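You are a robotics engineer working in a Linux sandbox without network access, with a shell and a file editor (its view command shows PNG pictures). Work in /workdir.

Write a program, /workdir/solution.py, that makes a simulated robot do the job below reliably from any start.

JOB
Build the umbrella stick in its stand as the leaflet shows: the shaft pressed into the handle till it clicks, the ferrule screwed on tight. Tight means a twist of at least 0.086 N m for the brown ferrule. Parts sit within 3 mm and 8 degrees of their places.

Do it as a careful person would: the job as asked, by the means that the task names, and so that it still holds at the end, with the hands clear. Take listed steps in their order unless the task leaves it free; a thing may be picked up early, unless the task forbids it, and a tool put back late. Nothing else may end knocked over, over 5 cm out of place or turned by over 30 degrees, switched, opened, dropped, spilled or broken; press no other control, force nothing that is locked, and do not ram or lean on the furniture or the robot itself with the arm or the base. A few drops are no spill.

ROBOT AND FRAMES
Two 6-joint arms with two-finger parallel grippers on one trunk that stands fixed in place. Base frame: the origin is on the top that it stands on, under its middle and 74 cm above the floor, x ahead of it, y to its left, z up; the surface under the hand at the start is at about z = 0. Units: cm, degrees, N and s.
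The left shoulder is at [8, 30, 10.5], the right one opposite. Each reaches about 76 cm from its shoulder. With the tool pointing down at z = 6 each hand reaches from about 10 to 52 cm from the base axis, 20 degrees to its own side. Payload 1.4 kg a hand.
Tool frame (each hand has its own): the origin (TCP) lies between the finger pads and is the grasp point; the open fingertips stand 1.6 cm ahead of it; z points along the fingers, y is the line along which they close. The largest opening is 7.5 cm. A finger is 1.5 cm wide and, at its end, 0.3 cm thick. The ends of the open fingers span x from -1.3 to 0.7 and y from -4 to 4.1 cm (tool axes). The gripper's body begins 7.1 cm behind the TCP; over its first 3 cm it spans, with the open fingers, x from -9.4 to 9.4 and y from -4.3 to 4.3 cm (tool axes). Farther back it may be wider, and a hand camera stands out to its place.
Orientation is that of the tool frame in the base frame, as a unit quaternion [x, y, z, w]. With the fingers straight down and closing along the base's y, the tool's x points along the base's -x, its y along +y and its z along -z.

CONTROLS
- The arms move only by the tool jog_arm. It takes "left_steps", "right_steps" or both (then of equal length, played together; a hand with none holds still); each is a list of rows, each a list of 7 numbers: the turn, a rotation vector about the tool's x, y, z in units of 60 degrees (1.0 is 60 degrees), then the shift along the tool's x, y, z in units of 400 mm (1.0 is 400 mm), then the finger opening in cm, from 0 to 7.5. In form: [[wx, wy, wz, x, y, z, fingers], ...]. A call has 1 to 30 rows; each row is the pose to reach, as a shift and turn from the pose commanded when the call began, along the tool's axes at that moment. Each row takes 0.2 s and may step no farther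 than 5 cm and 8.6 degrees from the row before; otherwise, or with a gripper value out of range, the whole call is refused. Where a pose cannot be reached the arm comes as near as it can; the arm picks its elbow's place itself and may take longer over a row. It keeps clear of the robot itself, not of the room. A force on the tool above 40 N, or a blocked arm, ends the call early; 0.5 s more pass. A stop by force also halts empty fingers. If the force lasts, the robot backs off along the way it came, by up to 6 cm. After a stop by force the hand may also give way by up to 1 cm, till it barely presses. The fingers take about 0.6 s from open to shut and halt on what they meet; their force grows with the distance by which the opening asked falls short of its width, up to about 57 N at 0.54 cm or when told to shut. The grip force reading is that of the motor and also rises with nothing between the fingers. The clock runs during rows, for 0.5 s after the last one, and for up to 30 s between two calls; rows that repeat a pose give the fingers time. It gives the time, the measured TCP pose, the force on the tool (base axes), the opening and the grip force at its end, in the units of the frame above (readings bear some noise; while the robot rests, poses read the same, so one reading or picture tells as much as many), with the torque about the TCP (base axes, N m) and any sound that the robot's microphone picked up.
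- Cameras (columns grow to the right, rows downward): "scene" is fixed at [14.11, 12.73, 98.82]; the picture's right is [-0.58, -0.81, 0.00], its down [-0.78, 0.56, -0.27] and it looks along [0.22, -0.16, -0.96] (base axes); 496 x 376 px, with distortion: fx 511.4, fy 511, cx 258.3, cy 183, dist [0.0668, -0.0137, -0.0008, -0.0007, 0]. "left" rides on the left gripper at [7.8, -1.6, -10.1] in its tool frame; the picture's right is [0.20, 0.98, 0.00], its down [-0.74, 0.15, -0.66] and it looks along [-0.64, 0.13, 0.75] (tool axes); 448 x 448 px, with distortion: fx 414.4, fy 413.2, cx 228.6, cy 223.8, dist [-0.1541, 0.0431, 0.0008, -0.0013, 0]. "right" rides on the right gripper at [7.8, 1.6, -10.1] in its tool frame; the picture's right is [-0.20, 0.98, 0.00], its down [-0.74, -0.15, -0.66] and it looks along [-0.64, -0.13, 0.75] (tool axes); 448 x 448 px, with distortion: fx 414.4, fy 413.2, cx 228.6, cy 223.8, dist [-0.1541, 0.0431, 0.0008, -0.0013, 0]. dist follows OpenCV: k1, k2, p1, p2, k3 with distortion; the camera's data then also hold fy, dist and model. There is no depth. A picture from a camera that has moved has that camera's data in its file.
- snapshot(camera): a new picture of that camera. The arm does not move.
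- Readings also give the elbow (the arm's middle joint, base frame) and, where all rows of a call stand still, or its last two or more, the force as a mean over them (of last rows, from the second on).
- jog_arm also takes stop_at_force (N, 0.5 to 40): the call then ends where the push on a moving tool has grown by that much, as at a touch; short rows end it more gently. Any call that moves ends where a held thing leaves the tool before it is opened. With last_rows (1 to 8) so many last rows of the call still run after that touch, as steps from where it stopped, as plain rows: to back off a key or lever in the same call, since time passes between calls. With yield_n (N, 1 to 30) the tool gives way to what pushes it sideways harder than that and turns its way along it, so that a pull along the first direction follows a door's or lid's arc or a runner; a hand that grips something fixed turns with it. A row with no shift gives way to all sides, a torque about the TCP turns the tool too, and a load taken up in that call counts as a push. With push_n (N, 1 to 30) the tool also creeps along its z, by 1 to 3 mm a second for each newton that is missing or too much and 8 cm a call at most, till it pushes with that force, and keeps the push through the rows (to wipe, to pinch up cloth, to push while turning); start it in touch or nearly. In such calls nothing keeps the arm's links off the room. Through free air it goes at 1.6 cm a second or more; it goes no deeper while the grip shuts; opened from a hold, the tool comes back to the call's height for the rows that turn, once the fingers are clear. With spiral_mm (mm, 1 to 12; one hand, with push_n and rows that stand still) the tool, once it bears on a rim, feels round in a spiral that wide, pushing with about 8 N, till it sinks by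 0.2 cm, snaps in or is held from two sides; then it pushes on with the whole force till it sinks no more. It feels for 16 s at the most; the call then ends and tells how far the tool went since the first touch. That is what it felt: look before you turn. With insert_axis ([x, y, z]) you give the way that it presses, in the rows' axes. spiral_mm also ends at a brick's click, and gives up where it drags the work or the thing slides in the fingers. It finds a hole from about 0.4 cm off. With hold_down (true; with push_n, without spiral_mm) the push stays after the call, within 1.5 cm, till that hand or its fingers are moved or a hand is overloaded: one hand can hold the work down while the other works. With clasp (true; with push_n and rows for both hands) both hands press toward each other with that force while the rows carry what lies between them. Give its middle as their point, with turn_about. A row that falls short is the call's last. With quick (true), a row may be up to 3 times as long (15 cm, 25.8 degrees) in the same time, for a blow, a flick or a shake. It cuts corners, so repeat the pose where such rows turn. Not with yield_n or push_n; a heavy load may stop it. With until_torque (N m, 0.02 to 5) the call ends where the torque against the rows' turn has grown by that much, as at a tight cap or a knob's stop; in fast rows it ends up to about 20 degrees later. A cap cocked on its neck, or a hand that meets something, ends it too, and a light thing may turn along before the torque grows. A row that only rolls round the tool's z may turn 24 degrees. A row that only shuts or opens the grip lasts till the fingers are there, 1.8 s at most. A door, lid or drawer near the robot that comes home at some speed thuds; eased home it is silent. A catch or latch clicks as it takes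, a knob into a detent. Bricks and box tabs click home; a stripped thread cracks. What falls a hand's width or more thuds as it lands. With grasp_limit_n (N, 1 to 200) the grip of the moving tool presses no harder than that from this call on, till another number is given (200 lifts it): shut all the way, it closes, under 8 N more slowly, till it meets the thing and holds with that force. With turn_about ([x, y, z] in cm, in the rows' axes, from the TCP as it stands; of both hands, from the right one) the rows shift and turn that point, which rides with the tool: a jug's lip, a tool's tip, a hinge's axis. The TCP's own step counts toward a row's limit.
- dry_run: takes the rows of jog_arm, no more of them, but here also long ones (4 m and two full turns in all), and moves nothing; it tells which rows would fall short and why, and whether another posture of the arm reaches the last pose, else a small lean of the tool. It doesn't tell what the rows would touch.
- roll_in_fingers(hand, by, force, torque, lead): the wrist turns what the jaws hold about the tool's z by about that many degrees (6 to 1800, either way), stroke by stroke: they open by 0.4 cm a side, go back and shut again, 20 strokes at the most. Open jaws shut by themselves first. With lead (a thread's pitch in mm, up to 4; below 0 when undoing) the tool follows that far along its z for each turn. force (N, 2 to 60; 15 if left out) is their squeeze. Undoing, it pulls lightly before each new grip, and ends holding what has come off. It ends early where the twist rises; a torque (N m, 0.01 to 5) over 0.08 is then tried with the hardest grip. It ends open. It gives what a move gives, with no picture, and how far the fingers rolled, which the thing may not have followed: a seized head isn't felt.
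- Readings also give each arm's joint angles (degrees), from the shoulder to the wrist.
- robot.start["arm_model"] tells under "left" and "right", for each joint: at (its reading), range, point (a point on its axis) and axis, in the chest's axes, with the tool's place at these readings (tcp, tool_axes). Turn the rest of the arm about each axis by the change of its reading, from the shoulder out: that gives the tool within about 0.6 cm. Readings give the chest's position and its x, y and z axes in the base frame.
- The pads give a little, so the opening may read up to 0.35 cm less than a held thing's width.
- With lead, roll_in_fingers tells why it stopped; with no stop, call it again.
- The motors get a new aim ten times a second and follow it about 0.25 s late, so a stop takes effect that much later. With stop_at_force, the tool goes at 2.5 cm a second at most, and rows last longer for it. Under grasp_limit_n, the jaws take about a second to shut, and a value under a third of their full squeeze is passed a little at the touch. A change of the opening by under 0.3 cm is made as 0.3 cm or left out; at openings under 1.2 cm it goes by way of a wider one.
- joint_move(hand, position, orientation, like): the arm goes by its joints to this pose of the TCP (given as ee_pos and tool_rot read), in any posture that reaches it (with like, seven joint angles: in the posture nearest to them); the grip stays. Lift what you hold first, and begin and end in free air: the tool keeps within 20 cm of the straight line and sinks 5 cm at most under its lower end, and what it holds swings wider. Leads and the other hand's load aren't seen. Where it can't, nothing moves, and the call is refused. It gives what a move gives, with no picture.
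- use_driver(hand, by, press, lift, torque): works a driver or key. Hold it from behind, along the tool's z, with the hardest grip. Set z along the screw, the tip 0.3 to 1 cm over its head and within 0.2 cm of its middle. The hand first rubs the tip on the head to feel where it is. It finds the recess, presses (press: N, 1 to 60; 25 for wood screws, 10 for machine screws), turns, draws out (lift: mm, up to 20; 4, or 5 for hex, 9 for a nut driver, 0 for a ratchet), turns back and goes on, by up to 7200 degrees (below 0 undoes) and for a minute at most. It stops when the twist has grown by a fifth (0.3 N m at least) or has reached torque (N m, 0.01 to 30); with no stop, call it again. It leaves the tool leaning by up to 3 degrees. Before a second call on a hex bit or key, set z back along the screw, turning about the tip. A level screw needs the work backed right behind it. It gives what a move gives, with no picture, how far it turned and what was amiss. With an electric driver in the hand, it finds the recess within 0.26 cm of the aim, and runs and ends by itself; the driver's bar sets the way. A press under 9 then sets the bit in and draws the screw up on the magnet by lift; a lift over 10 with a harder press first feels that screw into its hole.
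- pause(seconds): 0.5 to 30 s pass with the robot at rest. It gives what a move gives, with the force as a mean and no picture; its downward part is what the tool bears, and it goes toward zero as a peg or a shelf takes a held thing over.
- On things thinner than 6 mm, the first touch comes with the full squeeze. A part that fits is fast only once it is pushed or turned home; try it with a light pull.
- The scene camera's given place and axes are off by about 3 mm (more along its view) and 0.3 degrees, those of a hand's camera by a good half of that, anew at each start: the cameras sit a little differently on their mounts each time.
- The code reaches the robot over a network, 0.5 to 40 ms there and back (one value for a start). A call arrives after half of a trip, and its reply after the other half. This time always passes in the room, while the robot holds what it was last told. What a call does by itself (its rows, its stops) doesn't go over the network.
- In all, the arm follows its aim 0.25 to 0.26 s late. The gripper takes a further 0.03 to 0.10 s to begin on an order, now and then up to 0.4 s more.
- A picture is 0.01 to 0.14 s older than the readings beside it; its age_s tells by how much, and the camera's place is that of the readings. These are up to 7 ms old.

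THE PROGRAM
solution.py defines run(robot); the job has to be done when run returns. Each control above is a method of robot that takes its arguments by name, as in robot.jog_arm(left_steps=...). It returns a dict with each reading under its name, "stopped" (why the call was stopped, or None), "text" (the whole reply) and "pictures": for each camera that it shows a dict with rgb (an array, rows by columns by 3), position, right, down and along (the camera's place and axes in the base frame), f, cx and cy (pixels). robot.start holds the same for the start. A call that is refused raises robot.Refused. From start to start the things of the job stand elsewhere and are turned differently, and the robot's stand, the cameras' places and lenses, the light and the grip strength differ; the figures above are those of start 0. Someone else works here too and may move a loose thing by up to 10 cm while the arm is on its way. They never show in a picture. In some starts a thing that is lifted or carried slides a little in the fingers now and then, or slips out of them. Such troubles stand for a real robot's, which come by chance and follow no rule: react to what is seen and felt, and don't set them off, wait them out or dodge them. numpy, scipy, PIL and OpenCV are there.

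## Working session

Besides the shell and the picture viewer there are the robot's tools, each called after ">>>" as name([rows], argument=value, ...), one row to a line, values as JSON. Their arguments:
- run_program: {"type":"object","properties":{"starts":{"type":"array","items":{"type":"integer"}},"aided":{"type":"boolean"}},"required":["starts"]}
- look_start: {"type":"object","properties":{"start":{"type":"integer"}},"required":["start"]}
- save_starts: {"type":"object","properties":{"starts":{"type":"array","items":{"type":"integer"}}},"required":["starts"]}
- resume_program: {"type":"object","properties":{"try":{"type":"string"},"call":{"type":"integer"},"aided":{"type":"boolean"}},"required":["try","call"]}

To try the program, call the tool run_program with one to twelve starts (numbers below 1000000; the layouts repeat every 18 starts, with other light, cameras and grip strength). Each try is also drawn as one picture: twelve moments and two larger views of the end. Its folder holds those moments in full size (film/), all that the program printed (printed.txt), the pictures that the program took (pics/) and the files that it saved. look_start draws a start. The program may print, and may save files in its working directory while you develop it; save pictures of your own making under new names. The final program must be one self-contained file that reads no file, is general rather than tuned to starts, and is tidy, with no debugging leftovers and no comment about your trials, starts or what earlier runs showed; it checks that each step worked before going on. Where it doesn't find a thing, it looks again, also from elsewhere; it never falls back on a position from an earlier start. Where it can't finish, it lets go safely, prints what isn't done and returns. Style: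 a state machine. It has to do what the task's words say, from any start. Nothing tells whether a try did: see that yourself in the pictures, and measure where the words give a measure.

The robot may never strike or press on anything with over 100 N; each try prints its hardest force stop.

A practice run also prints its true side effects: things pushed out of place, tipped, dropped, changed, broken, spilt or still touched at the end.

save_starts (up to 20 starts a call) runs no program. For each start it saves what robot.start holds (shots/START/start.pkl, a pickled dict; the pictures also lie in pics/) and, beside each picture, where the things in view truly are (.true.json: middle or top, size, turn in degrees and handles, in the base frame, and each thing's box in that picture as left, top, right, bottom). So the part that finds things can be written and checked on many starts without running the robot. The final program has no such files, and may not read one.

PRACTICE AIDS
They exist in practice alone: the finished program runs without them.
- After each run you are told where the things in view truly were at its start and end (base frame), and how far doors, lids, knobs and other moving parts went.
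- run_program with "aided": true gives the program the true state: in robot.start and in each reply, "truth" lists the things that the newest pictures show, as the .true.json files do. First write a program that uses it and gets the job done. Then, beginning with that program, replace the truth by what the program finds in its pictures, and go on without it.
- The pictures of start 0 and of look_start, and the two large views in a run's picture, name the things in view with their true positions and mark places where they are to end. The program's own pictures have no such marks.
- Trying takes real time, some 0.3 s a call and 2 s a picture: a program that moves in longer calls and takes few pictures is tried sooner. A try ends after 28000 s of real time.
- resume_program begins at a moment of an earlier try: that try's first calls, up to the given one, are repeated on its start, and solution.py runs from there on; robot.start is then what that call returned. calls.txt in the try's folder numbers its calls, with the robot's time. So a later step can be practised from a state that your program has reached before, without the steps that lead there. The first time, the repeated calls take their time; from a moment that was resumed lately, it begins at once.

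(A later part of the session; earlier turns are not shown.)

```bash
cd /workdir; cat src/i_job.py
```

```text
# ---------------------------------------------------------------------------------- the job

State = enum.Enum("State", "WAKE SURVEY NEXT FIND PICK SET_ASIDE SEAT INSERT PRESS THREAD SCREW CHECK REGRIP RECOVER FINISH")
MOUNTING = {"handle": State.SEAT, "shaft": State.INSERT}
FASTENING = {"shaft": State.PRESS, "ferrule": State.SCREW}
SEEN = collections.defaultdict(lambda: 0.43, ferrule=0.35)       # score from which a part counts as seen on the stand
TIGHT = 0.086               # N m that the ferrule needs
SURPLUS = 0.07              # N m by which the measured twists of the last strokes have to pass that in all
PATIENCE = 7                # troubles that are put up with for one part


class Job:
    """The state machine. Each state is the method of its name and returns the state that follows."""

    def __init__(self, robot):
        self.rig = Rig(robot)
        self.bench = Bench(self.rig)
        self.planner = Planner(self.rig, self.bench)
        self.todo, self.name = list(PARTS), None
        self.arm, self.direct = self.rig.right, True
        self.target = None
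        self.at_stand = self.joined = self.fastened = False
        self.troubles, self.set_asides, self.cramped = (collections.Counter() for _ in range(3))
        self.unseen, self.doubts = set(), []

    def work(self, state=State.WAKE):
        while state is not None:
            self.rig.log("==", state.name, self.name)  #DBG
            self.rig.tag = f"{state.name} {self.name}"  #DBG
            if hasattr(self.rig, "calls"): _checkpoint(self, state)  #DBG
            if STOP_AFTER and STOP_AFTER == (state.name, self.name): return  #DBG
            try:
                state = getattr(self, state.name.lower())()
            except Exception as trouble:
                self.rig.log("TROUBLE", trouble, "" if isinstance(trouble, Trouble) else __import__("traceback").format_exc())  #DBG
                print(f"{(self.name or 'survey').capitalize()}: {trouble}.")
                self.troubles[self.name] += 1
                state = State.RECOVER if self.troubles[self.name] <= PATIENCE else State.FINISH

    # -- getting to know the table

    def wake(self):
        """Lifts both hands straight up, clear of anything that may stand near them, and finds the stand and the boards."""
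        self.rig.reset()
        self.bench.things.clear()
        first = self.bench.scene()
        for arm in self.rig.arms:
            x, y, z = arm.tool[:3, 3]
            path = [arm.chain.motors(pose([x, y, h], leaning(0, np.interp(h, [13, 16, 25], [0, 14, 40]))), -3)
                    for h in np.linspace(z + 1, 25, 12)]
            if z < 20 and lean_of(arm.tool) < 10:
                self.rig.follow(arm, [q for q in path if q is not None], 1.5)
                self.rig.regain(arm)
        self.rig.obstacles["shaft"] = [prism(pose([35, 0, 0]), (20, 34), top=18.6)]
        self.bench.overview(first)
        self.bench.find_fixtures(thorough=bool(self.troubles))
        return State.SURVEY

    def survey(self):
        """Calibrates the arms and finds every part."""
        bench = self.bench
        bench.calibrate()
        tour = list(bench.views)
        if not bench.find_holder():
            raise Trouble("the shaft is not to be seen")
        for name in SEARCH_ORDER:
            bench.search(name, tour)
        bench.find_clutter()
        return State.NEXT

    def next(self):
        """Chooses the next part; first comes any that lies so that the stick would bar the way to it."""
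        if not self.todo:
            return State.FINISH
        self.name, self.direct = self.todo[0], True
        self.at_stand = self.joined = self.fastened = False
        for name in self.todo[2:] if "shaft" in self.todo else ():
            thing = self.bench.things.get(name)
            if thing and tilt_of(thing) > 20 and not self.set_asides[name] and not self.planner.will_be_free(thing):
                self.set_asides[name] += 1
                if self.planner.grasp(thing, False):
                    self.name, self.direct = name, False
                    break
        return State.PICK if self.name in self.bench.things else State.FIND

    def find(self):
        """Looks for a part that is not where it was: from above first, then with the hands' cameras."""
        bench, name = self.bench, self.name
        bench.overview()
        bench.follow_boards()
        bench.forget(name)
        if name == "shaft" and bench.find_holder() or bench.search(name):
            self.unseen.discard(name)
            self.direct = name == self.todo[0]
            bench.find_clutter()
            return State.PICK
        if name not in self.unseen:
            raise Trouble("it is not to be seen")
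        return self.take_on_trust()

    # -- taking a part and putting it down

    def glance(self, arm, thing, reach):
        """Corrects a resting part's bearing from one picture. Returns whether the picture shows it."""
        view, screens = self.rig.snapshot(arm), self.bench.screens(thing.name, middle_of(thing))
        before, camera, tilt = thing.place, view.pose, 1.0 if tilt_of(thing) > 3 else 1e-3
        score = [locate([view], thing, (span, span, span), screens)[0] for span in (reach, 0.25)][-1]
        fit([view], {thing: [1e-3, 1e-3, 1e-3, tilt, tilt, 3], view: [1e-3, 1e-3, 1e-3, 0.4, 0.4, 0.4]}, screens)
        shift = carry(camera @ inverse(view.pose), middle_of(thing)) - carry(before, thing.shape.middle)
        shift -= unit(middle_of(thing) - view.eye) * (shift @ unit(middle_of(thing) - view.eye))
        self.rig.log("glance", _record("glance", [view], [thing]), round(score, 2), shift, turn_of(thing.place[:3, :3] @ before[:3, :3].T), _truth(self.rig, thing.name))  #DBG
        thing.place = moved(thing.place, carry(before, thing.shape.middle) + shift - middle_of(thing))
        return score > 0.14

    def make_room(self, thing):
        """Turns to the nearest loose neighbour of a part that no hand can get at."""
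        near = [(norm(middle_of(other) - middle_of(thing)), name) for name, other in self.bench.things.items()
                if name in self.todo and name not in (thing.name, "shaft", *DISCS) and self.set_asides[name] < 2]
        for distance, name in sorted(near):
            if distance < 12 and self.planner.grasp(self.bench.things[name], False):
                self.set_asides[name] += 1
                self.name, self.direct = name, False
                return State.PICK
        self.bench.forget(thing.name)
        self.cramped[thing.name] += 1
        raise Trouble("no hand can get at it")

    def pick(self):
        """Takes the part: so that it can be mounted if that can be done, or else so as to set it aside."""
        rig, name = self.rig, self.name
        thing, part = self.bench.things[name], PARTS[name]
        least, self.at_stand = max(0.1 - 0.2 * self.cramped[name], -0.5), self.bench.is_mounted(thing)
        grasp = self.planner.grasp(thing, self.direct, least)
        if grasp is None and self.direct:
            grasp, self.direct = self.planner.grasp(thing, False, least), False
        if grasp is None:
            return self.make_room(thing)
        arm = self.arm = grasp.arm
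        rig.log("grasp", arm.hand, self.direct, grasp.approach, "lean %.0f world %.0f az %.0f open %.1f" % (lean_of(grasp.hold), lean_of(thing.place @ grasp.hold), azimuth_of(thing.place @ grasp.hold), grasp.opening), thing.place[:3, 3])  #DBG
        self.bench.park(rig.other(arm))
        rig.set_grip(arm, grasp.approach)
        rig.travel(arm, arm.chain.motors(moved(thing.place @ grasp.hold, grasp.rise), 0.5))
        expected = middle_of(thing)
        for share, reach in ((0.7, 0.6), (0.35, 0.5)):
            rig.slide(arm, moved(thing.place @ grasp.hold, share * grasp.rise), 0.8)
            if not (self.glance(arm, thing, reach) and norm(middle_of(thing) - expected) < 1.3 or self.at_stand):
                self.bench.misses[name].append(expected)
                raise Trouble("it is not where it was seen")
            if arm.grip > grasp.opening:
                rig.set_grip(arm, grasp.opening)
        goal = thing.place @ grasp.hold
        rig.slide(arm, goal, 0.5)
        rig.settle(arm, goal, TIP, (0.12, 0.12, 1.5, 2.0), tries=8)
        if self.bench.lies_flat(thing):
            self.sink(0.45, arm.tool[:3, 3])
        rig.squeeze(arm, part.squeeze)
        rig.log("gripped", arm.opening, STATES[-1][1][arm.hand][4])  #DBG
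        if abs(arm.opening - part.width + 0.05) > 0.3:
            raise Trouble("the fingers did not close on it")
        held = arm.load = Thing(name, inverse(arm.tool) @ thing.place, arm)
        axis = held.place[:3, 2]
        held.place = moved(held.place, rotation=swing(axis, axis * [1, 0, 1]), about=carry(held.place, UP * part.grip))
        held.place[1, 3] = 0
        self.bench.forget(name)
        rig.draw(arm, LIFT[name] * UP, 0.6)
        view = rig.snapshot(arm)  #DBG
        rig.log("lifted", _record("lifted", [view], [held]), arm.opening, round(locate([view], held.at(held.place), (0.4, 0.2, 0.4))[0], 2), _truth(rig, name))  #DBG
        self.check_hold()
        return MOUNTING.get(name, State.THREAD) if self.direct else State.SET_ASIDE

    def check_hold(self):
        if self.arm.opening < max(PARTS[self.name].width - 0.9, 0.35):
            self.arm.load = None
            raise Trouble("it slipped out of the fingers")

    def let_go(self, spare=1.4):
        """Opens the fingers and draws the hand away: backward from the stand, upward from the table."""
        rig, arm = self.rig, self.arm
        rig.set_grip(arm, min(OPEN, PARTS[self.name].width + spare))
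        arm.load, tool = None, arm.tool
        rig.draw(arm, backward(tool) if self.at_stand else 4.5 * UP - 2 * tool[:3, 2], 0.8)

    def put_down(self):
        """Sets the held part on a free spot of the table, and returns that spot."""
        rig, arm = self.rig, self.arm
        place = self.planner.resting_place(arm)
        goal = release_pose(arm.load, place)
        rig.log("resting place", place[:3, 3], place[:3, 2], lean_of(goal))  #DBG
        self.bench.park(rig.other(arm))
        self.bench.mind_clutter(place[:3, 3])
        rig.travel(arm, arm.chain.motors(moved(goal, 6 * UP), 0.5))
        self.at_stand = False
        self.check_hold()
        rig.slide(arm, moved(goal, 0.8 * UP), 0.6)
        rig.slide(arm, moved(goal, -0.2 * UP), 0.3, learn=False)
        self.let_go()
        self.bench.note(self.name, Thing(self.name, place))
        return middle_of(self.bench.things[self.name])

    def set_aside(self):
        """Puts the part where it is easier to take, and looks at how it has come to rest."""
        bench, name = self.bench, self.name
        self.set_asides[name] += 1
        if self.set_asides[name] > PATIENCE:
            return State.FINISH
        point = self.put_down()
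        bench.views, bench.tried = [], []
        score, thing = bench.verify(name, point, True)
        if score < LIKENESS[name]:
            raise Trouble("it did not stay where it was put")
        bench.note(name, thing)
        return State.NEXT

    # -- bringing a part to the stand

    def mounted(self, *more):
        """The things that are in the stand, and some more, each where it belongs."""
        stand = self.bench.things["stand"].place
        return [Thing(name, stand @ pose(UP * part.seat)) for name, part in PARTS.items() if name not in self.todo or name in more]

    def built(self):
        """What the next part goes into or onto, as one thing with the stand's frame."""
        stand, names = self.bench.things["stand"], [thing.name for thing in self.mounted()]
        names = [name for name in names[1:] if name != "spring"] or names
        lofts = [loft + UP * PARTS[name].seat for name in names for loft in SHAPES[name].lofts]
        return Thing("stand", stand.place, shape=Shape(*(lofts or stand.shape.lofts)))

    def foot(self):
        return (self.arm.tool @ self.arm.load.place)[:3, 3]

    def height(self):
        """How high the held part's foot is in the stand."""
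        return carry(inverse(self.target.place), self.foot())[2]

    def mate(self, level, offset=(0, 0, 0)):
        """The tool pose that has the held part in line with the target, its foot at a level."""
        held, target = self.arm.load, self.target.place
        now = (self.arm.tool @ held.place)[:3, :3]
        rotation = swing(now[:, 2], target[:3, 2]) @ now
        if self.name == "handle":
            rotation = spin(2, wrap(heading(target[:3, 0]) - heading(rotation[:, 0]), 90)) @ rotation
        return pose(carry(target, UP * level) + offset, rotation) @ inverse(held.place)

    def bring(self):
        """Carries the part over the stand, and sets the other hand's camera to watch it meet its target."""
        rig, arm, helper, level = self.rig, self.arm, self.rig.other(self.arm), MOUTHS[self.name]
        self.target, hold = self.built(), inverse(arm.load.place)
        self.bench.mind_clutter(self.target.place[:3, 3])
        stances = (self.planner.stance(arm, self.name, hold, caution) for caution in (1.0, 0.4))
        stance = next((stance for stance in stances if stance is not None), None)
        if stance is None:
            self.direct = False
            raise Trouble("it sits in the fingers so that it cannot be brought to the stand")
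        rig.travel(arm, arm.chain.motors(moved(stance, UP * (level + HOVER[self.name])) @ hold, 0.5))
        self.check_hold()
        self.at_stand = True
        working = arm.chain.motors(moved(stance, UP * level) @ hold, 0.5)
        bearing, point = azimuth_of(stance @ hold) - 90 * arm.chain.side, stance[:3, 3] + UP * (level + 0.5)
        helper.grip = OPEN
        rig.travel(helper, self.bench.vantage(helper, point, bearing, 50 if level > 10 else 38, 20, working)[1])
        for gap in np.arange(HOVER[self.name] - 1.6, 0, -2.3):
            self.measure(0.8)
            rig.slide(arm, self.mate(level + gap), 0.5)

    def measure(self, reach=0.3):
        """Finds the held part and its target in both hands' pictures."""
        rig, held, target = self.rig, self.arm.load, self.target
        self.check_hold()
        views = [rig.snapshot(self.arm), rig.snapshot(rig.other(self.arm))]
        before = held.place, target.place  #DBG
        target.shape.middle = UP * self.height()
        # DBG-BEGIN
        options = track(views, held, target, reach)
        return \
        rig.log("measure", _record("measure", views, [held, target]), options, "held", held.place[:3, 3] - before[0][:3, 3], turn_of(held.place[:3, :3] @ before[0][:3, :3].T)[1].round(1), "target", carry(target.place, UP * self.height()) - carry(before[1], UP * self.height()), (target.place[:2, 2] * 57.3).round(1),  #DBG
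                "rel", carry(inverse(target.place), self.foot()), "tilt %.1f" % angle_between((self.arm.tool @ held.place)[:3, 2], target.place[:3, 2]), _truth(rig, held.name))  #DBG
        # DBG-END
< truncated 26 characters > target, reach)

    def course(self, point):
        """How a point of the hand moves for each cm that it rises by the shoulder alone."""
        way = self.arm.chain.twists(self.arm.links, point)[:3, 1]
        return way / way[2]

    def line_up(self, level, gap, play, offset):
        """Brings the foot to a gap over a level, so that sinking by the shoulder alone takes it into its target.

        A part that will not go there rests on something, and is lifted for a better look.
        """
        arm = self.arm
        within = np.array([play, 0.6 * gap, 1.3, 1.5 if self.name == "handle" else 10])
        for attempt in range(5):
            self.measure(0.6 if attempt == 0 else 0.3)
            course, foot = self.course(self.foot()), arm.load.place[:3, 3]
            goal = self.mate(level, offset + gap * course)
            if self.rig.settle(arm, goal, foot, within * (1.3 + 0.15 * attempt), course, 0) <= 1:
                return
            if self.rig.settle(arm, goal, foot, within, course, 8) > 7:
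                self.rig.slide(arm, moved(arm.tool, 1.8 * UP), 0.4, learn=False)

    def sink(self, depth, point):
        """Lowers a point of the hand by the shoulder alone, which moves it straighter than all joints together do."""
        arm = self.arm
        q = arm.q  #DBG
        aims, slope = np.tile(arm.q + arm.rest, (6, 1)), arm.chain.twists(arm.links, point)[2, 1]
        aims[:, 1] = arm.q[1] + arm.lag[1, 1] - depth / slope * np.array([0.3, 0.55, 0.8, 1, 1, 1])
        self.rig.send(arm, aims)
        self.rig.log("sank", round(depth, 2), "dq", arm.q - q, arm.force)  #DBG

    def enter(self, level, play):
        """Gets the part's foot past an edge at a level; when it catches, lifts it and aims anew, a little beside."""
        for attempt in range(6):
            offset = 0.5 * play * min(attempt, 4) * spin(2, 137 * attempt)[:, 0]
            self.line_up(level, 0.45 if self.name in ("shaft", "spring") else 0.33, play, offset)
            upright = self.target.place
            self.sink(self.height() - level + 0.85, self.foot())
            self.measure(0.8)
            height, beside = self.height(), norm(carry(inverse(self.target.place), self.foot())[:2])
            self.target.place = upright
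            self.rig.log("enter", attempt, "depth %.2f beside %.2f" % (level - height, beside))  #DBG
            if height < level - 0.35 and (beside < 0.33 or self.joined):
                self.joined = True
                return True
            self.rig.slide(self.arm, self.mate(level + 0.55), 0.3, learn=False)
        return False

    def lower(self, level):
        """Leads the part down along its target step by step; where it binds, tries again a little beside."""
        rig, binds = self.rig, 0
        while self.height() > level + 0.35 and binds < 4:
            start, upright = self.height(), self.target.place
            goal = max(level, start - (1.2 if binds else 1.8))
            rig.slide(self.arm, self.mate(goal), 0.4, learn=False)
            rig.log("lowered", "%.2f for %.2f" % (self.height(), goal), carry(inverse(upright), self.foot())[:2])  #DBG
            if self.height() > goal + min(0.6, 0.6 * (start - goal)):
                binds += 1
                self.measure(0.8)
                self.joined = self.height() < MOUTHS[self.name] - 0.6
                self.target.place = upright
                if not self.joined:
                    raise Trouble("it catches at the very start")
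                relieved = self.mate(self.height() + 0.3, 0.12 * spin(2, 137 * binds)[:, 0])
                rig.slide(self.arm, relieved, 0.3, learn=False)
                rig.settle(self.arm, relieved, self.arm.load.place[:3, 3], (0.1, 0.2, 1.3, 3.0), tries=5)

    # -- mounting

    def seat(self):
        """Sets the handle into the stand's socket."""
        self.bring()
        if not self.enter(SOCKET_RIM, 0.08):
            raise Trouble("it does not go into the socket")
        self.lower(PARTS["handle"].seat - 0.1)
        self.let_go()
        return State.CHECK

    def insert(self):
        """Stands the shaft in the handle's hole."""
        self.bring()
        if not self.enter(HANDLE_TOP, 0.05):
            raise Trouble("it does not go into the handle")
        self.lower(PARTS["shaft"].seat + 0.1)
        self.rig.set_grip(self.arm, 3.0)
        self.arm.load = None
        return State.PRESS

    def press(self):
        """Takes the shaft higher up with the hand nearly upright, and presses it straight down till it clicks."""
        rig, arm, base = self.rig, self.arm, self.target.place[:3, 3]
        azimuth = heading(base - arm.chain.base)
        tools = [pose(base + UP * z - leaning(azimuth, lean) @ (0, 0, 0.3), leaning(azimuth, lean))
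                 for z, lean in ((12.3, 55), (14.8, 40), (14.8, 28), (14.0, 15))]
        for tool in tools[:-1]:
            rig.slide(arm, tool, 1.0)
        rig.heard = ""
        for strongest in (24, 30, 36):
            rig.slide(arm, tools[-1], 1.0)
            rig.settle(arm, tools[-1], within=(0.12, 0.3, 1.0, 3.0), tries=5)
            rig.squeeze(arm, 200)
            if arm.opening < 0.4:
                raise Trouble("it does not stand in the handle")
            q, top = arm.q, arm.tool[2, 3]
            per_newton = -deg(arm.chain.twists(arm.links, base + 5 * UP)[2]) / 100 / STIFFNESS
            for force in np.linspace(6, strongest, 6):
                aim = q + arm.rest + per_newton * force
                rig.send(arm, [(arm.aim + aim) / 2, aim, aim])
                rig.log("press", force, (top - arm.tool[2, 3]).round(2), arm.force)  #DBG
                if rig.clicked() or arm.tool[2, 3] < top - 1.0:
                    break
            rig.send(arm, np.linspace(arm.aim, arm.q + arm.rest, 5)[1:])
            rig.set_grip(arm, 3.0)
            if rig.clicked():
                break
        else:
            self.doubts.append("the shaft gave no click")
        self.fastened = True
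        for tool in tools[-2:0:-1]:
            rig.slide(arm, tool, 1.0)
        self.let_go(2.2)
        return State.CHECK

    def thread(self):
        """Puts a part over the shaft's tip and leads it down as far as the hand can follow."""
        part = PARTS[self.name]
        self.bring()
        if not self.enter(SHAFT_TIP, 0.05 if part.seat > SHAFT_STEP else 0.07):
            raise Trouble("it does not go over the tip")
        if self.name == "ferrule":
            self.rig.set_grip(self.arm, 3.8)
            self.arm.load = None
            return State.SCREW
        if part.seat < SHAFT_STEP:
            self.lower(SHAFT_STEP + 0.6)
        if part.seat > SHAFT_STEP or self.enter(SHAFT_STEP, 0.04):
            room = 7.1 / max(np.cos(rad(lean_of(self.arm.tool))), 0.1)
            self.lower(max(part.seat + 0.8, SHAFT_TIP - room - part.grip, 10.0))
        self.let_go()
        return State.CHECK

    def swing_round(self, azimuth, speed, sink=0.0):
        """Swings the hand about the stick's axis, to an azimuth that counts from the line to its shoulder."""
        arm, centre = self.arm, carry(self.target.place, UP * (PARTS["ferrule"].seat + 0.1 - sink))
        radial = heading(centre - arm.chain.base)
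        now = wrap(azimuth_of(arm.tool) - radial)
        path = [arm.chain.motors(pose(centre) @ hold_on("ferrule", radial + a, 40), 0)
                for a in np.linspace(now, azimuth, int(abs(azimuth - now) / 5) + 2)[1:]]
        if any(q is None for q in path):
            raise Trouble("the hand cannot swing round the stick")
        self.rig.follow(arm, path, speed, learn=False)
        return arm.torque[2] + np.cross(arm.tool[:3, 3] - centre, arm.force)[2] / 100

    def stroke(self, squeeze, stops=(10, -10, -30, -45)):
        """Turns the ferrule on by a quarter, unless it slips in the fingers. Returns the mean torque at some stops."""
        self.swing_round(45, 4.0)
        self.rig.squeeze(self.arm, squeeze)
        if self.arm.opening < 1.0:
            self.joined = False
            raise Trouble("it is not on the tip")
        torques = [self.swing_round(azimuth, 3.0, 0.35) for azimuth in stops]
        self.rig.snapshot(self.arm) if len(stops) > 1 else None  #DBG
        self.rig.log("stroke", squeeze, np.array(torques), np.mean(torques).round(3), STATES[-1][1][self.arm.hand][4], _truth(self.rig, "ferrule"), _truth(self.rig, "shaft"))  #DBG
        self.rig.set_grip(self.arm, 3.8)
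        return np.mean(torques)

    def screw(self):
        """Screws the ferrule on. The fingers are the torque limiter, and the twist is what they bear beyond free running."""
        rig, arm = self.rig, self.arm
        self.bench.park(rig.other(arm))
        rig.slide(arm, pose(carry(self.target.place, UP * (PARTS["ferrule"].seat + 0.4))) @ hold_on("ferrule", azimuth_of(arm.tool), 40))
        for _ in range(9):
            self.stroke(8, [-45])
        free = np.mean([self.stroke(8) for _ in range(4)])
        squeeze, twists, surplus = 36, [0.0], 0.0
        while surplus < SURPLUS and len(twists) < 24:
            twists.append(self.stroke(squeeze) - free)
            surplus = max(0.0, surplus + twists[-1] - TIGHT)
            if min(twists[-2:]) > 0.05 and np.mean(twists[-2:]) < TIGHT + SURPLUS / 5:
                squeeze = min(squeeze + 5, 66)
        print(f"Ferrule: twist {max(twists[-2:]):.2f} N m.")
        rig.log("twists", np.array(twists))  #DBG
        if surplus < SURPLUS:
            self.doubts.append("the ferrule did not come tight")
        self.fastened = True
        self.swing_round(-8, 4.0)
        rig.squeeze(arm, 12)
        self.swing_round(4, 0.8, 0.4)
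        rig.snapshot(arm), rig.log("turned back", _truth(rig, "ferrule"), _truth(rig, "shaft"))  #DBG
        self.let_go()
        return State.CHECK

    # -- checking and recovering

    def seen_on_stand(self, views, level):
        """How clearly the best of some pictures shows the part on the stand's axis, its foot at a level."""
        scores = [0.0]
        for view in views:
            stick = self.built()
            thing = Thing(self.name, stick.place @ pose(UP * level))
            stick.shape.middle = UP * level + thing.shape.middle
            locate([view], stick, (0.8, 0.8, 0.3), [thing], edge_chart)
            edges, colour = (locate([view], thing.at(stick.place @ pose(UP * level)), (0.25,) * 3, [stick], charting)[0]
                             for charting in (edge_chart, colour_chart))
            scores.append(edges * colour ** 0.25)
        self.rig.log("on stand", round(level, 2), np.array(scores[1:]), _record("check", views, [thing, stick]), _truth(self.rig, self.name), _truth(self.rig, "handle"))  #DBG
        return max(scores)

    def check(self):
        """Looks whether the part has reached its seat; one that hangs higher up is taken off and put on again."""
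        bench, name, seat = self.bench, self.name, PARTS[self.name].seat
        stand, threaded, self.joined = bench.things["stand"].place, self.joined and name not in MOUNTING, False
        views, bench.views, bench.tried = [self.rig.snapshot(arm) for arm in self.rig.arms], [], []
        self.rig.obstacles["stick"] = [p for thing in self.mounted(name) for p in footprint(thing)]
        seated = self.seen_on_stand(views, seat)
        for _ in range(3):
            if seated < SEEN[name] and bench.look(carry(stand, UP * seat + SHAPES[name].middle), 24, 35):
                seated = max(seated, self.seen_on_stand(bench.views[-1:], seat))
        if seated >= SEEN[name]:
            return State.REGRIP if name in FASTENING and not self.fastened else self.tick_off()
        if self.fastened:
            return self.take_on_trust()
        low, high = {"handle": (1.4, SOCKET_RIM), "shaft": (4.4, HANDLE_TOP)}.get(name, (max(seat + 0.6, SHAFT_STEP), SHAFT_TIP))
        score, level = max((self.seen_on_stand(views + bench.views, level), level) for level in np.arange(low, high + 0.3, 0.5))
        if score > (max(seated + 0.08, 0.3) if threaded else SEEN[name]):
            bench.note(name, Thing(name, stand @ pose(UP * level)))
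            self.troubles[name] += 1
            return State.PICK if self.troubles[name] <= PATIENCE else State.FINISH
        if threaded and name not in FASTENING:
            return self.take_on_trust()
        self.unseen.add(name)
        raise Trouble("it is not to be seen on the stand")

    def take_on_trust(self):
        self.doubts.append(f"the {self.name} was let go on the stick but not seen there")
        return self.tick_off()

    def tick_off(self):
        self.todo.remove(self.name)
        self.bench.forget(self.name)
        return State.NEXT

    def regrip(self):
        """Brings the open fingers back round a part that stands in its place but is not yet fast."""
        rig, arm = self.rig, self.arm
        foot = carry(self.target.place, UP * (PARTS[self.name].seat + 0.4))
        tool = pose(foot) @ hold_on(self.name, heading(foot - arm.chain.base), 55 if self.name == "shaft" else 40)
        self.bench.park(rig.other(arm))
        rig.set_grip(arm, 3.8)
        rig.travel(arm, arm.chain.motors(moved(tool, backward(tool)), 0.5))
        rig.slide(arm, tool)
        self.joined = True
        return FASTENING[self.name]

    def recover(self):
        """Gets the hand free after a trouble, and chooses how to go on."""
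        arm = self.arm
        if self.name is None:
            for arm in self.rig.arms:
                self.bench.park(arm)
            return State.WAKE
        if arm.load is not None:
            self.check_hold()
        self.bench.park(self.rig.other(arm))
        if arm.load is None or self.joined:
            self.let_go()
            return State.CHECK if self.at_stand and self.name not in self.unseen else State.FIND
        self.rig.draw(arm, 2 * UP, 0.5)
        again = self.direct and (self.troubles[self.name] % 2 or self.name in ("shaft", *DISCS))
        return MOUNTING.get(self.name, State.THREAD) if again else State.SET_ASIDE

    def finish(self):
        """Lets go of whatever is held, takes the hands away, and says what is not done."""
        steps = [self.let_go if self.joined else self.put_down] * (self.arm.load is not None)
        steps += [functools.partial(self.rig.set_grip, self.arm, OPEN)] * (self.arm.grip < 1)
        for step in steps + [functools.partial(self.bench.park, arm) for arm in self.rig.arms]:
            try:
                step()
            except Exception as trouble:
                print(f"Clearing the hands: {trouble}.")
        undone = [f"the {name} is not on the stick" for name in self.todo] + self.doubts
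        print(f"Not done: {'; '.join(undone)}." if undone else "The umbrella stick is built.")


def run(robot):
    # DBG-BEGIN
    try:
        if RESUME:
            job, state = _resume(robot, RESUME)
            return job.work(state)
        return Job(robot).work()
    finally:
        _dump(robot)
    # DBG-END
    Job(robot).work()
```

```bash
cd /workdir; cat src/g_bench.py
```

```text
# ------------------------------------------------------------------------ what lies on the table

PEGS = np.array([(x, y, 0.9) for x in (-6.5, 0, 6.5) for y in (-3, 3)])
BOARDS = ("board 1", "board 2")
DISCS = ("washer", "rosette", "cap")
SEARCH_ORDER = ("handle", "rosette", "washer", "cup", "ferrule", "cap", "runner", "notch", "sleeve", "spring")
LIKENESS = collections.defaultdict(lambda: 0.35, handle=0.25, ferrule=0.22)      # score from which a part counts as found

# Where the tool waits out of the scene camera's sight: x, y toward its own side, z, azimuth inward, lean.
PARKING = [(22, 44, 26, -42, 30), (34, -8, 27, 40, 45), (10, 66, 27, -86, 48)]
# Where it goes for the pictures that calibrate it: x, y toward its own side, z, azimuth inward, lean, bank, roll.
TOUR = [(30, 20, 27, 35, 40, 0, 0), (40, 16, 26, 10, 45, 22, -10), (42, 4, 27, 5, 48, -15, 15),
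        (33, -3, 26, 10, 38, 10, 0), (36, 7, 15, 20, 20, -18, -12), (40, 12, 13, 40, 35, 15, 12),
        (27, 3, 15, 5, 15, 0, 0), (26, 10, 22, 0, 30, -20, 0), (38, 0, 17, 35, 45, 0, -15)]
# Likewise for pictures of the table from high up.
SCOUTING = [(x, y, 27, azimuth, lean, 0, 112) for x, y, azimuth, lean in (
    (26, 20, 20, 35), (26, 12, 60, 25), (26, 4, 60, 25), (20, -4, 60, 35), (26, -12, 60, 35))]
PATCHES = [(x, y) for y, way in ((0, 1), (16, -1), (30, 1), (-16, -1), (-30, 1)) for x in (14, 30, 44)[::way]]
MAST = np.linspace((0, 0, 7), (-19, 0, 55), 20), np.full(20, 2.6)       # balls that cover the trunk's mast


def footprint(thing):
    """The upright obstacles that cover a thing."""
    place, points = thing.place, carry(thing.place, thing.shape.points)
    top = points[:, 2].max()
    if thing.name == "stand":
        return [prism(place, (4.2, 5.0), top=0.9), prism(place, (2.34, 2.34), top=top)]
    if thing.name == "board":
        return [prism(place, (10, 6.25), top=top)] + [prism(pose(p), radius=0.4, top=2.2) for p in carry(place, PEGS)]
    centre, size, yaw = cv2.minAreaRect(points[:, :2].astype(np.float32))
    radius = min(size) / 2 * (1.0 if place[2, 2] > 0.7 and thing.name != "handle" else 0.4)
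    return [prism(pose([*centre, 0], spin(2, yaw)), np.array(size) / 2 - radius, radius, top)]


class Bench:
    """The things on the table, and the looking that keeps this knowledge fresh."""

    def __init__(self, rig):
        self.rig = rig
        self.things, self.views, self.scenes, self.tried = {}, [], [], []
        self.clutter = np.zeros((0, 3))
        self.misses = collections.defaultdict(list)         # where a hand came for a part and did not see it

    def note(self, key, thing):
        self.things[key] = thing
        self.rig.obstacles[key] = footprint(thing)

    def forget(self, key):
        self.things.pop(key, None), self.rig.obstacles.pop(key, None)

    @property
    def boards(self):
        return [thing for thing in self.things.values() if thing.name == "board"]

    def support(self, name, point):
        """The height at which a thing rests at a point of the table."""
        for fixture in self.things.values():
            local = carry(inverse(fixture.place), point)[:2]
            if fixture.name == "stand" and np.all(abs(local) < (4.2, 5.0)):
                return 0.8
            if fixture.name == "board" and np.all(abs(local) < (10, 6.25)):
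                return 1.9 if name in DISCS and norm(PEGS[:, :2] - local, axis=1).min() < 1.3 else 0.9
        return 0.0

    def lies_flat(self, thing):
        """Whether a disc lies on something that leaves no room under its rim."""
        if thing.name not in DISCS or tilt_of(thing) > 20 or self.is_mounted(thing):
            return False
        return self.support(thing.name, thing.place[:3, 3]) < 1.5

    def is_mounted(self, thing):
        return bool(norm((thing.place - self.things["stand"].place)[:2, 3]) < 1.5 and tilt_of(thing) < 20)

    def screens(self, name, point):
        """The known things that may hide part of something at a point."""
        return [thing for key, thing in self.things.items()
                if key != name and thing.name != "board" and norm((thing.place[:3, 3] - point)[:2]) < 9]

    def open_table(self, points, margin=0.0):
        """Which points lie in front of the leaflets and beside the robot."""
        free = prism_distance(points * [1, 1, 0], self.rig.obstacles["robot"]).min(1) > margin
        if self.rig.wall is not None:
            local = carry(inverse(self.rig.wall), points * [1, 1, 0])
            free &= (local[:, 2] > margin) | (local[:, 0] < 2)
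        return free

    def unclaimed(self, name, points):
        """Which points lie beside the other known things, plates apart."""
        claimed = [footprint(thing)[-1] for key, thing in self.things.items() if key != name and thing.name != "board"]
        return prism_distance(points * [1, 1, 0], claimed).min(1) > 0.2

    # -- looking

    def parked(self, arm, place=PARKING[0]):
        x, y, z, azimuth, lean = place
        return arm.chain.motors(pose([x, -arm.chain.side * y, z], leaning(arm.chain.side * azimuth, lean)))

    def is_parked(self, arm):
        return abs(arm.q - self.parked(arm)).max() < 4

    def park(self, arm, place=PARKING[0]):
        self.rig.travel(arm, self.parked(arm, place))

    def covering(self, arm, motors):
        """Balls that cover an arm with room to spare."""
        centres, radii = arm.balls(motors)
        radii[-5:] += (1.0, 2.5, 1.5, 0.5, 0.0)
        return np.vstack([centres[0], arm.chain.base + np.outer([-8, -3, 3], UP)]), np.r_[radii + 0.5, 4.5, 5, 6]

    def scene(self):
        view = self.rig.snapshot()
        view.balls = [self.covering(arm, arm.q) for arm in self.rig.arms] + [MAST]
        return view

    def overview(self, *earlier):
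        """Scene pictures that together show as much of the table as can be; what was seen before no longer counts."""
        for arm in self.rig.arms:
            self.park(arm)
        self.views, self.scenes, self.tried = [], [self.scene(), *earlier], []
        grid = np.mgrid[12:52:2, -26:35:2, 0:1].reshape(3, -1).T
        for (k, arm), place in itertools.product(enumerate(self.rig.arms), PARKING[1:]):
            first = self.scenes[0]
            unseen = grid[shadowed(first, grid, first.balls[k]) & ~np.any([in_sight(view, grid) for view in self.scenes], 0)]
            if np.sum(~shadowed(first, unseen, self.covering(arm, self.parked(arm, place)))) > 15:
                self.park(arm, place)
                self.scenes.append(self.scene())
        for arm in self.rig.arms:
            self.park(arm)

    def tour(self, arm, stops):
        """Hand pictures from some tool poses, each raised as far as the room demands."""
        rig, side, views = self.rig, arm.chain.side, []
        self.park(rig.other(arm))
        for x, y, z, azimuth, lean, bank, roll in stops:
            rotation = spin(2, side * azimuth) @ spin(0, side * bank) @ spin(1, 180 - lean) @ spin(2, side * roll)
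            for lift in (0, 4, 8, 12):
                goal = arm.chain.motors(pose([x, -side * y, z + lift], rotation @ spin(1, -1.5 * lift)))
                if goal is not None and rig.clearance(arm, goal, TRAVEL_FLOOR) > 2 and rig.go(arm, goal):
                    views.append(rig.snapshot(arm))
                    break
        return views

    def vantage(self, arm, point, bearing, lean, distance, partner=None, screens=(), margin=2.0):
        """Motor angles that give a camera a free sight of a point, near a wished bearing, lean and distance."""
        options = np.mgrid[-90:91:15, 0:61:12, 0:10:3, -18:10:9].reshape(4, -1).T
        costs = np.sum(((options - (0, lean, 0, -9)) / (25, 20, 4, 14)) ** 2, 1)
        quads = [carry(thing.place, thing.shape.quads) for thing in screens]
        for (swerve, tilt, extra, dip), cost in zip(options[np.argsort(costs)], np.sort(costs)[:700]):
            camera = pose(rotation=leaning(bearing + swerve, tilt)) @ arm.mount
            eye = point - (distance + extra) * camera[:3, :3] @ spin(0, -dip)[:, 2]
            goal = arm.chain.motors(pose(eye - camera[:3, 3], leaning(bearing + swerve, tilt)), 3.0)
            if (goal is not None and self.rig.clearance(arm, goal, 4.0, partner=partner) > margin
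                    and not (quads and blocked(eye, point[None], np.concatenate(quads))[0])):
                return cost, goal
        return np.inf, None

    def sightings(self, point, count=3):
        """The stored hand pictures that show a point best, from different sides."""
        ring = point + circle(1.5, 0, 6)
        views = [view for view in self.views if norm(view.eye - point) < 38 and view.eye[2] > 0.4 * norm(view.eye - point)
                 and in_sight(view, ring).all()]
        chosen = []
        for view in sorted(views, key=lambda view: norm(view.eye - point)):
            if all(angle_between(view.eye - point, other.eye - point) > 18 for other in chosen):
                chosen.append(view)
        return chosen[:count]

    def look(self, point, distance=22.0, lean=5):
        """Takes one more hand picture of a point, from a new side."""
        taken = [heading(point - view.eye) for view in self.sightings(point, 9)]
        taken += [bearing for spot, bearing in self.tried if norm(spot - point) < 3]
        options = []
        for arm in self.rig.arms:
            radial = heading(point - arm.chain.base)
            for bearing in radial + np.array([0, -50, 50]):
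                if all(abs(wrap(bearing - other)) > 30 for other in taken):
                    cost, goal = self.vantage(arm, point, bearing, lean, distance, self.parked(self.rig.other(arm)))
                    options.append((cost + 2 * self.is_parked(arm) + abs(bearing - radial) / 50, goal, arm, bearing))
        _, goal, arm, bearing = min(options, key=lambda option: option[0], default=[None] * 4)
        if goal is not None:
            self.tried.append((point, bearing))
            self.park(self.rig.other(arm))
            if self.rig.go(arm, goal):
                self.views.append(self.rig.snapshot(arm))
        return goal is not None

    # -- finding

    def find_fixture(self, key, views):
        """Finds the stand or a peg board in some pictures, away from the other fixtures. Returns a score with it."""
        others = [self.things[other].place[:2, 3] for other in ("stand", *BOARDS) if other != key and other in self.things]

        def allowed(points):
            apart = [norm(points[:, :2] - point, axis=1) > 9 for point in others]
            return np.all([points[:, 0] < 50, abs(points[:, 1]) < 32, self.open_table(points, 3.0), *apart], 0)

        score, thing = find_plate(views, key.split()[0], allowed)
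        self.rig.log("fixture", key, round(score, 2), thing.place[:3, 3], round(heading(thing.place[:3, 0])), len(views))  #DBG
        fit(views, {thing: [1, 1, 1e-3, 1e-3, 1e-3, 5]})
        return score, thing

    def scout(self):
        """Hand pictures of the table from high up, taken with the arms roughly calibrated."""
        tours = [self.tour(arm, stops) for arm in self.rig.arms for stops in (TOUR, SCOUTING)]
        views = [view for tour in tours for view in tour]
        adjust_arms(self.rig.arms, views, match_views(views))
        return tours[1] + tours[3]

    def find_fixtures(self, thorough):
        """Finds the stand and the boards from above; where that leaves a doubt, the hands look from high up as well."""
        self.rig.tints["scene"], scouting = table_tint(self.scenes), []
        for view in self.scenes:
            view.tint = self.rig.tints["scene"]
        for key in ("stand", *BOARDS):
            options = [self.find_fixture(key, self.scenes)]
            if thorough or options[0][0] < SURE:
                scouting = scouting or self.scout()
                options.append(self.find_fixture(key, scouting))
            score, thing = max(options, key=lambda option: option[0])
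            if score < 0.42:
                raise Trouble(f"the {thing.name} is not to be seen")
            self.note(key, thing)

    def follow_boards(self):
        """Notes where a board that was moved lies now, and moves along what it carries."""
        for key in BOARDS:
            before, (score, now) = self.things[key].place, self.find_fixture(key, self.scenes)
            shift, angle = now.place[:3, 3] - before[:3, 3], wrap(heading(now.place[:3, 0]) - heading(before[:3, 0]), 180)
            if score > 0.75 and (norm(shift) > 0.7 or abs(angle) > 4):
                change = moved(before, shift, spin(2, angle)) @ inverse(before)
                for name, thing in list(self.things.items()):
                    if np.all(abs(carry(inverse(before), thing.place[:3, 3])[:2]) < (10, 6.25)):
                        self.note(name, thing.at(change @ thing.place))

    def calibrate(self):
        """Learns where the hands and cameras truly are. The shaft may stand anywhere on a board meanwhile."""
        rig, fixtures = self.rig, list(self.things.values())
        rig.obstacles["shaft"] = [prism(board.place, (6.5, 3), 1.0, 18.6) for board in self.boards]
        for arm in rig.arms:
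            self.views += self.tour(arm, TOUR)
            for fixture in fixtures:
                point = middle_of(fixture)
                if rig.go(arm, self.vantage(arm, point, heading(point - arm.chain.base), 5, 25)[1]):
                    self.views.append(rig.snapshot(arm))
        spots = adjust_arms(rig.arms, self.views, match_views(self.views))
        for arm in rig.arms:
            own = [view for view in self.views if view.arm is arm]
            rig.tints[arm.hand] = table_tint(own) * [1, 1, 0]
            for view in own:
                view.tint = rig.tints[arm.hand]
        change = level_arms(rig.arms, self.views, fixtures)
        rig.log("calibrated", len(self.views), len(spots), [arm.chain.offset for arm in rig.arms], turn_of(change[:3, :3]), [f.place[:2, 3] for f in fixtures])  #DBG
        scores = [locate(self.views, f.at(f.place), (0.2, 0.2, 0.2), charting=edge_chart)[0] for f in fixtures]
        if min(scores) < 0.4 or norm(turn_of(change[:3, :3])) > 4:
            raise Trouble("the hands' cameras do not agree with the picture from above")
        rig.wall = find_leaflet(carry(change, spots), rig.random)
        for key, fixture in list(self.things.items()):
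            self.note(key, fixture)
        view, given = self.scenes[0], self.scenes[0].pose
        fit([view], {view: [0.5, 0.5, 0.5, 0.4, 0.4, 1.5], **{Thing(f.name, f.place): 1e-3 for f in fixtures}},
            spreads=(6, 4, 3, 2, 1.4, 1))
        rig.scene_error = view.pose @ inverse(given) @ rig.scene_error
        for other in self.scenes:
            other.pose = view.pose

    def find_holder(self):
        """Finds the peg in which the shaft stands; returns whether there is one."""
        def standing(point, views):
            holder, shaft = Thing("holder", pose(point)), Thing("shaft", pose(point))
            scores = [locate(views, holder, (0.4, 0.4, 0.2), (), edge_chart)[0]]
            scores += [locate(views, shaft, (reach, reach, 0), [holder], charting)[0]
                       for reach, charting in ((0.4, colour_chart), (0.2, edge_chart))]
            return np.cbrt(np.prod(scores)), shaft

        pegs = np.vstack([carry(board.place, PEGS) for board in self.boards])
        hints = [standing(peg, [view for view in self.views if norm(view.eye - peg) < 48] + self.scenes)[0] for peg in pegs]
        self.rig.log("holder", np.sort(hints)[::-1][:4])  #DBG
        for peg in pegs[np.argsort(hints)[:-5:-1]]:
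            while len(self.sightings(peg + 3 * UP)) < 2 and self.look(peg + 3 * UP, 24):
                pass
            score, shaft = standing(peg, self.sightings(peg + 3 * UP))
            self.rig.log("holder", peg, score.round(2), shaft.place[:3, 3] - peg)  #DBG
            if score > 0.34:
                self.note("holder", Thing("holder", pose(peg)))
                self.note("shaft", shaft)
                return True
        return False

    def hints(self, name, pictures):
        """Places where pictures hint at a part, the likeliest first."""
        found = []
        for view in pictures:
            def allowed(points):
                return self.open_table(points) & self.unclaimed(name, points) & in_sight(view, points)

            found += hunt(view, name, allowed, self.support, 3 if view.arm else 7)
        distinct = []
        for score, thing in sorted(found, key=lambda option: -option[0]):
            if score > 0.12 and all(norm(middle_of(thing) - point) > 2 for _, point in distinct):
                distinct.append((score, middle_of(thing)))
        return distinct

    def verify(self, name, point, eager):
        """How well a part at a point explains the hand pictures; if eager, takes those that are missing."""
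        for _ in range(3):
            if len(self.sightings(point)) >= 2 or not eager or not self.look(point):
                break
        views = self.sightings(point)
        if not views:
            return 0.0, None
        score, thing = examine(views, name, point, self.support, self.screens(name, point))
        self.rig.log("  verify", name, point, len(views), round(score, 2), middle_of(thing), thing.place[:3, 2])  #DBG
        if not self.unclaimed(name, carry(thing.place, np.outer([0.3, 1, 1.7], thing.shape.middle))).all():
            score *= 0.6
        score *= 0.8 ** sum(norm(spot - middle_of(thing)) < 1.5 for spot in self.misses[name])
        if name == "handle" and score > LIKENESS[name] and tilt_of(thing) > 20:
            self.find_hole(thing)
        return score, thing

    def find_hole(self, handle):
        """Looks at an end of the handle, and turns its frame over if the hole is at the other end than was thought."""
        over = handle.place @ pose(2 * handle.shape.middle, spin(0, 180))
        ends = [place @ pose(2 * handle.shape.middle) for place in (handle.place, over)]
        for _ in range(5):
            options = [(angle_between(view.eye - end[:3, 3], end[:3, 2]), k, view) for k, end in enumerate(ends)
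                       for view in self.views if norm(view.eye - end[:3, 3]) < 40 and in_sight(view, carry(end, circle(1, 0, 8))).all()]
            angle, k, view = min(options, key=lambda option: option[0], default=(90, 0, None))
            if angle < 68:
                seen = handle.at(handle.place)
                locate([view], seen, (0.6, 0.6, 0.6))
                face = moved(ends[k], seen.place[:3, 3] - handle.place[:3, 3])
                light = [sample(shades(view), view.project(carry(face, circle(radius, 0))))[:, 2] for radius in (0.1, 0.3, 0.5, 0.9)]
                self.rig.log("hole", k, angle, np.median(light[3]) - np.min(light[:3]))  #DBG
                if (np.median(light[3]) - np.min(light[:3]) > 0.3) == (k == 1):
                    handle.place = over
                return
            self.look(middle_of(handle), 24, 30)

    def find(self, name, pictures, known=0.0):
        """Looks for a part wherever some pictures hint at it, and notes it if it beats a known score. Returns the score."""
        hints, best, where = self.hints(name, pictures)[:7], known, None
        self.rig.log("hints", name, [(round(float(s), 2), p[:2].round(0)) for s, p in hints])  #DBG
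        for likelihood, point in hints:
            if likelihood < 0.9 * best * hints[0][0]:
                break
            score, thing = self.verify(name, point, best < SURE + 0.1)
            if score > best:
                best, where = score, thing
        if where is not None and len(self.sightings(middle_of(where))) < 2:
            best, where = self.verify(name, middle_of(where), True)
        if best <= max(known, LIKENESS[name]):
            return known
        self.note(name, where)
        return best

    def search(self, name, tour=()):
        """Looks for a part from above, in earlier hand pictures, then patch by patch, till it is plainly found."""
        score, plain = self.find(name, self.scenes), LIKENESS[name] + 0.1
        if score < plain and tour:
            score = self.find(name, tour, score)
        for x, y in PATCHES:
            if score < plain and self.look(np.array([x, y, 1.0]), 30):
                score = self.find(name, self.views[-1:], score)
        return score > 0

    def find_clutter(self):
        """Notes whatever else the scene pictures show on the table as low obstacles."""
        (x0, y0), (x1, y1) = WORK_AREA
        grid = np.mgrid[x0:x1:1.5, y0:y1:1.5, 1:2].reshape(3, -1).T
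        known = [p for thing in self.things.values() for p in footprint(thing)]
        grid = grid[self.open_table(grid, 1.0) & (prism_distance(grid * [1, 1, 0], known).min(1) > 1.5)]
        taken = np.zeros(len(grid), bool)
        for view in self.scenes:
            pixels, mask = view.project(grid), np.ones((view.height, view.width), np.uint8)
            for thing in self.things.values():
                cv2.fillConvexPoly(mask, cv2.convexHull(view.project(carry(thing.place, thing.shape.points)).astype(np.int32)), 0)
            wood = sample(cv2.blur(layers(view, "table")[..., 3], (3, 3)), pixels)
            taken |= (wood < 0.35) & (sample(cv2.erode(mask, np.ones((7, 7))), pixels) > 0) & in_sight(view, grid)
        self.clutter = grid[taken & (prism_distance(grid * [1, 1, 0], self.rig.obstacles["robot"]).min(1) > 3)]

    def mind_clutter(self, point):
        near = self.clutter[norm(self.clutter - point, axis=1) < 16]
        self.rig.obstacles["clutter"] = [prism(pose(cell), radius=1.3, top=2.8) for cell in near]
```

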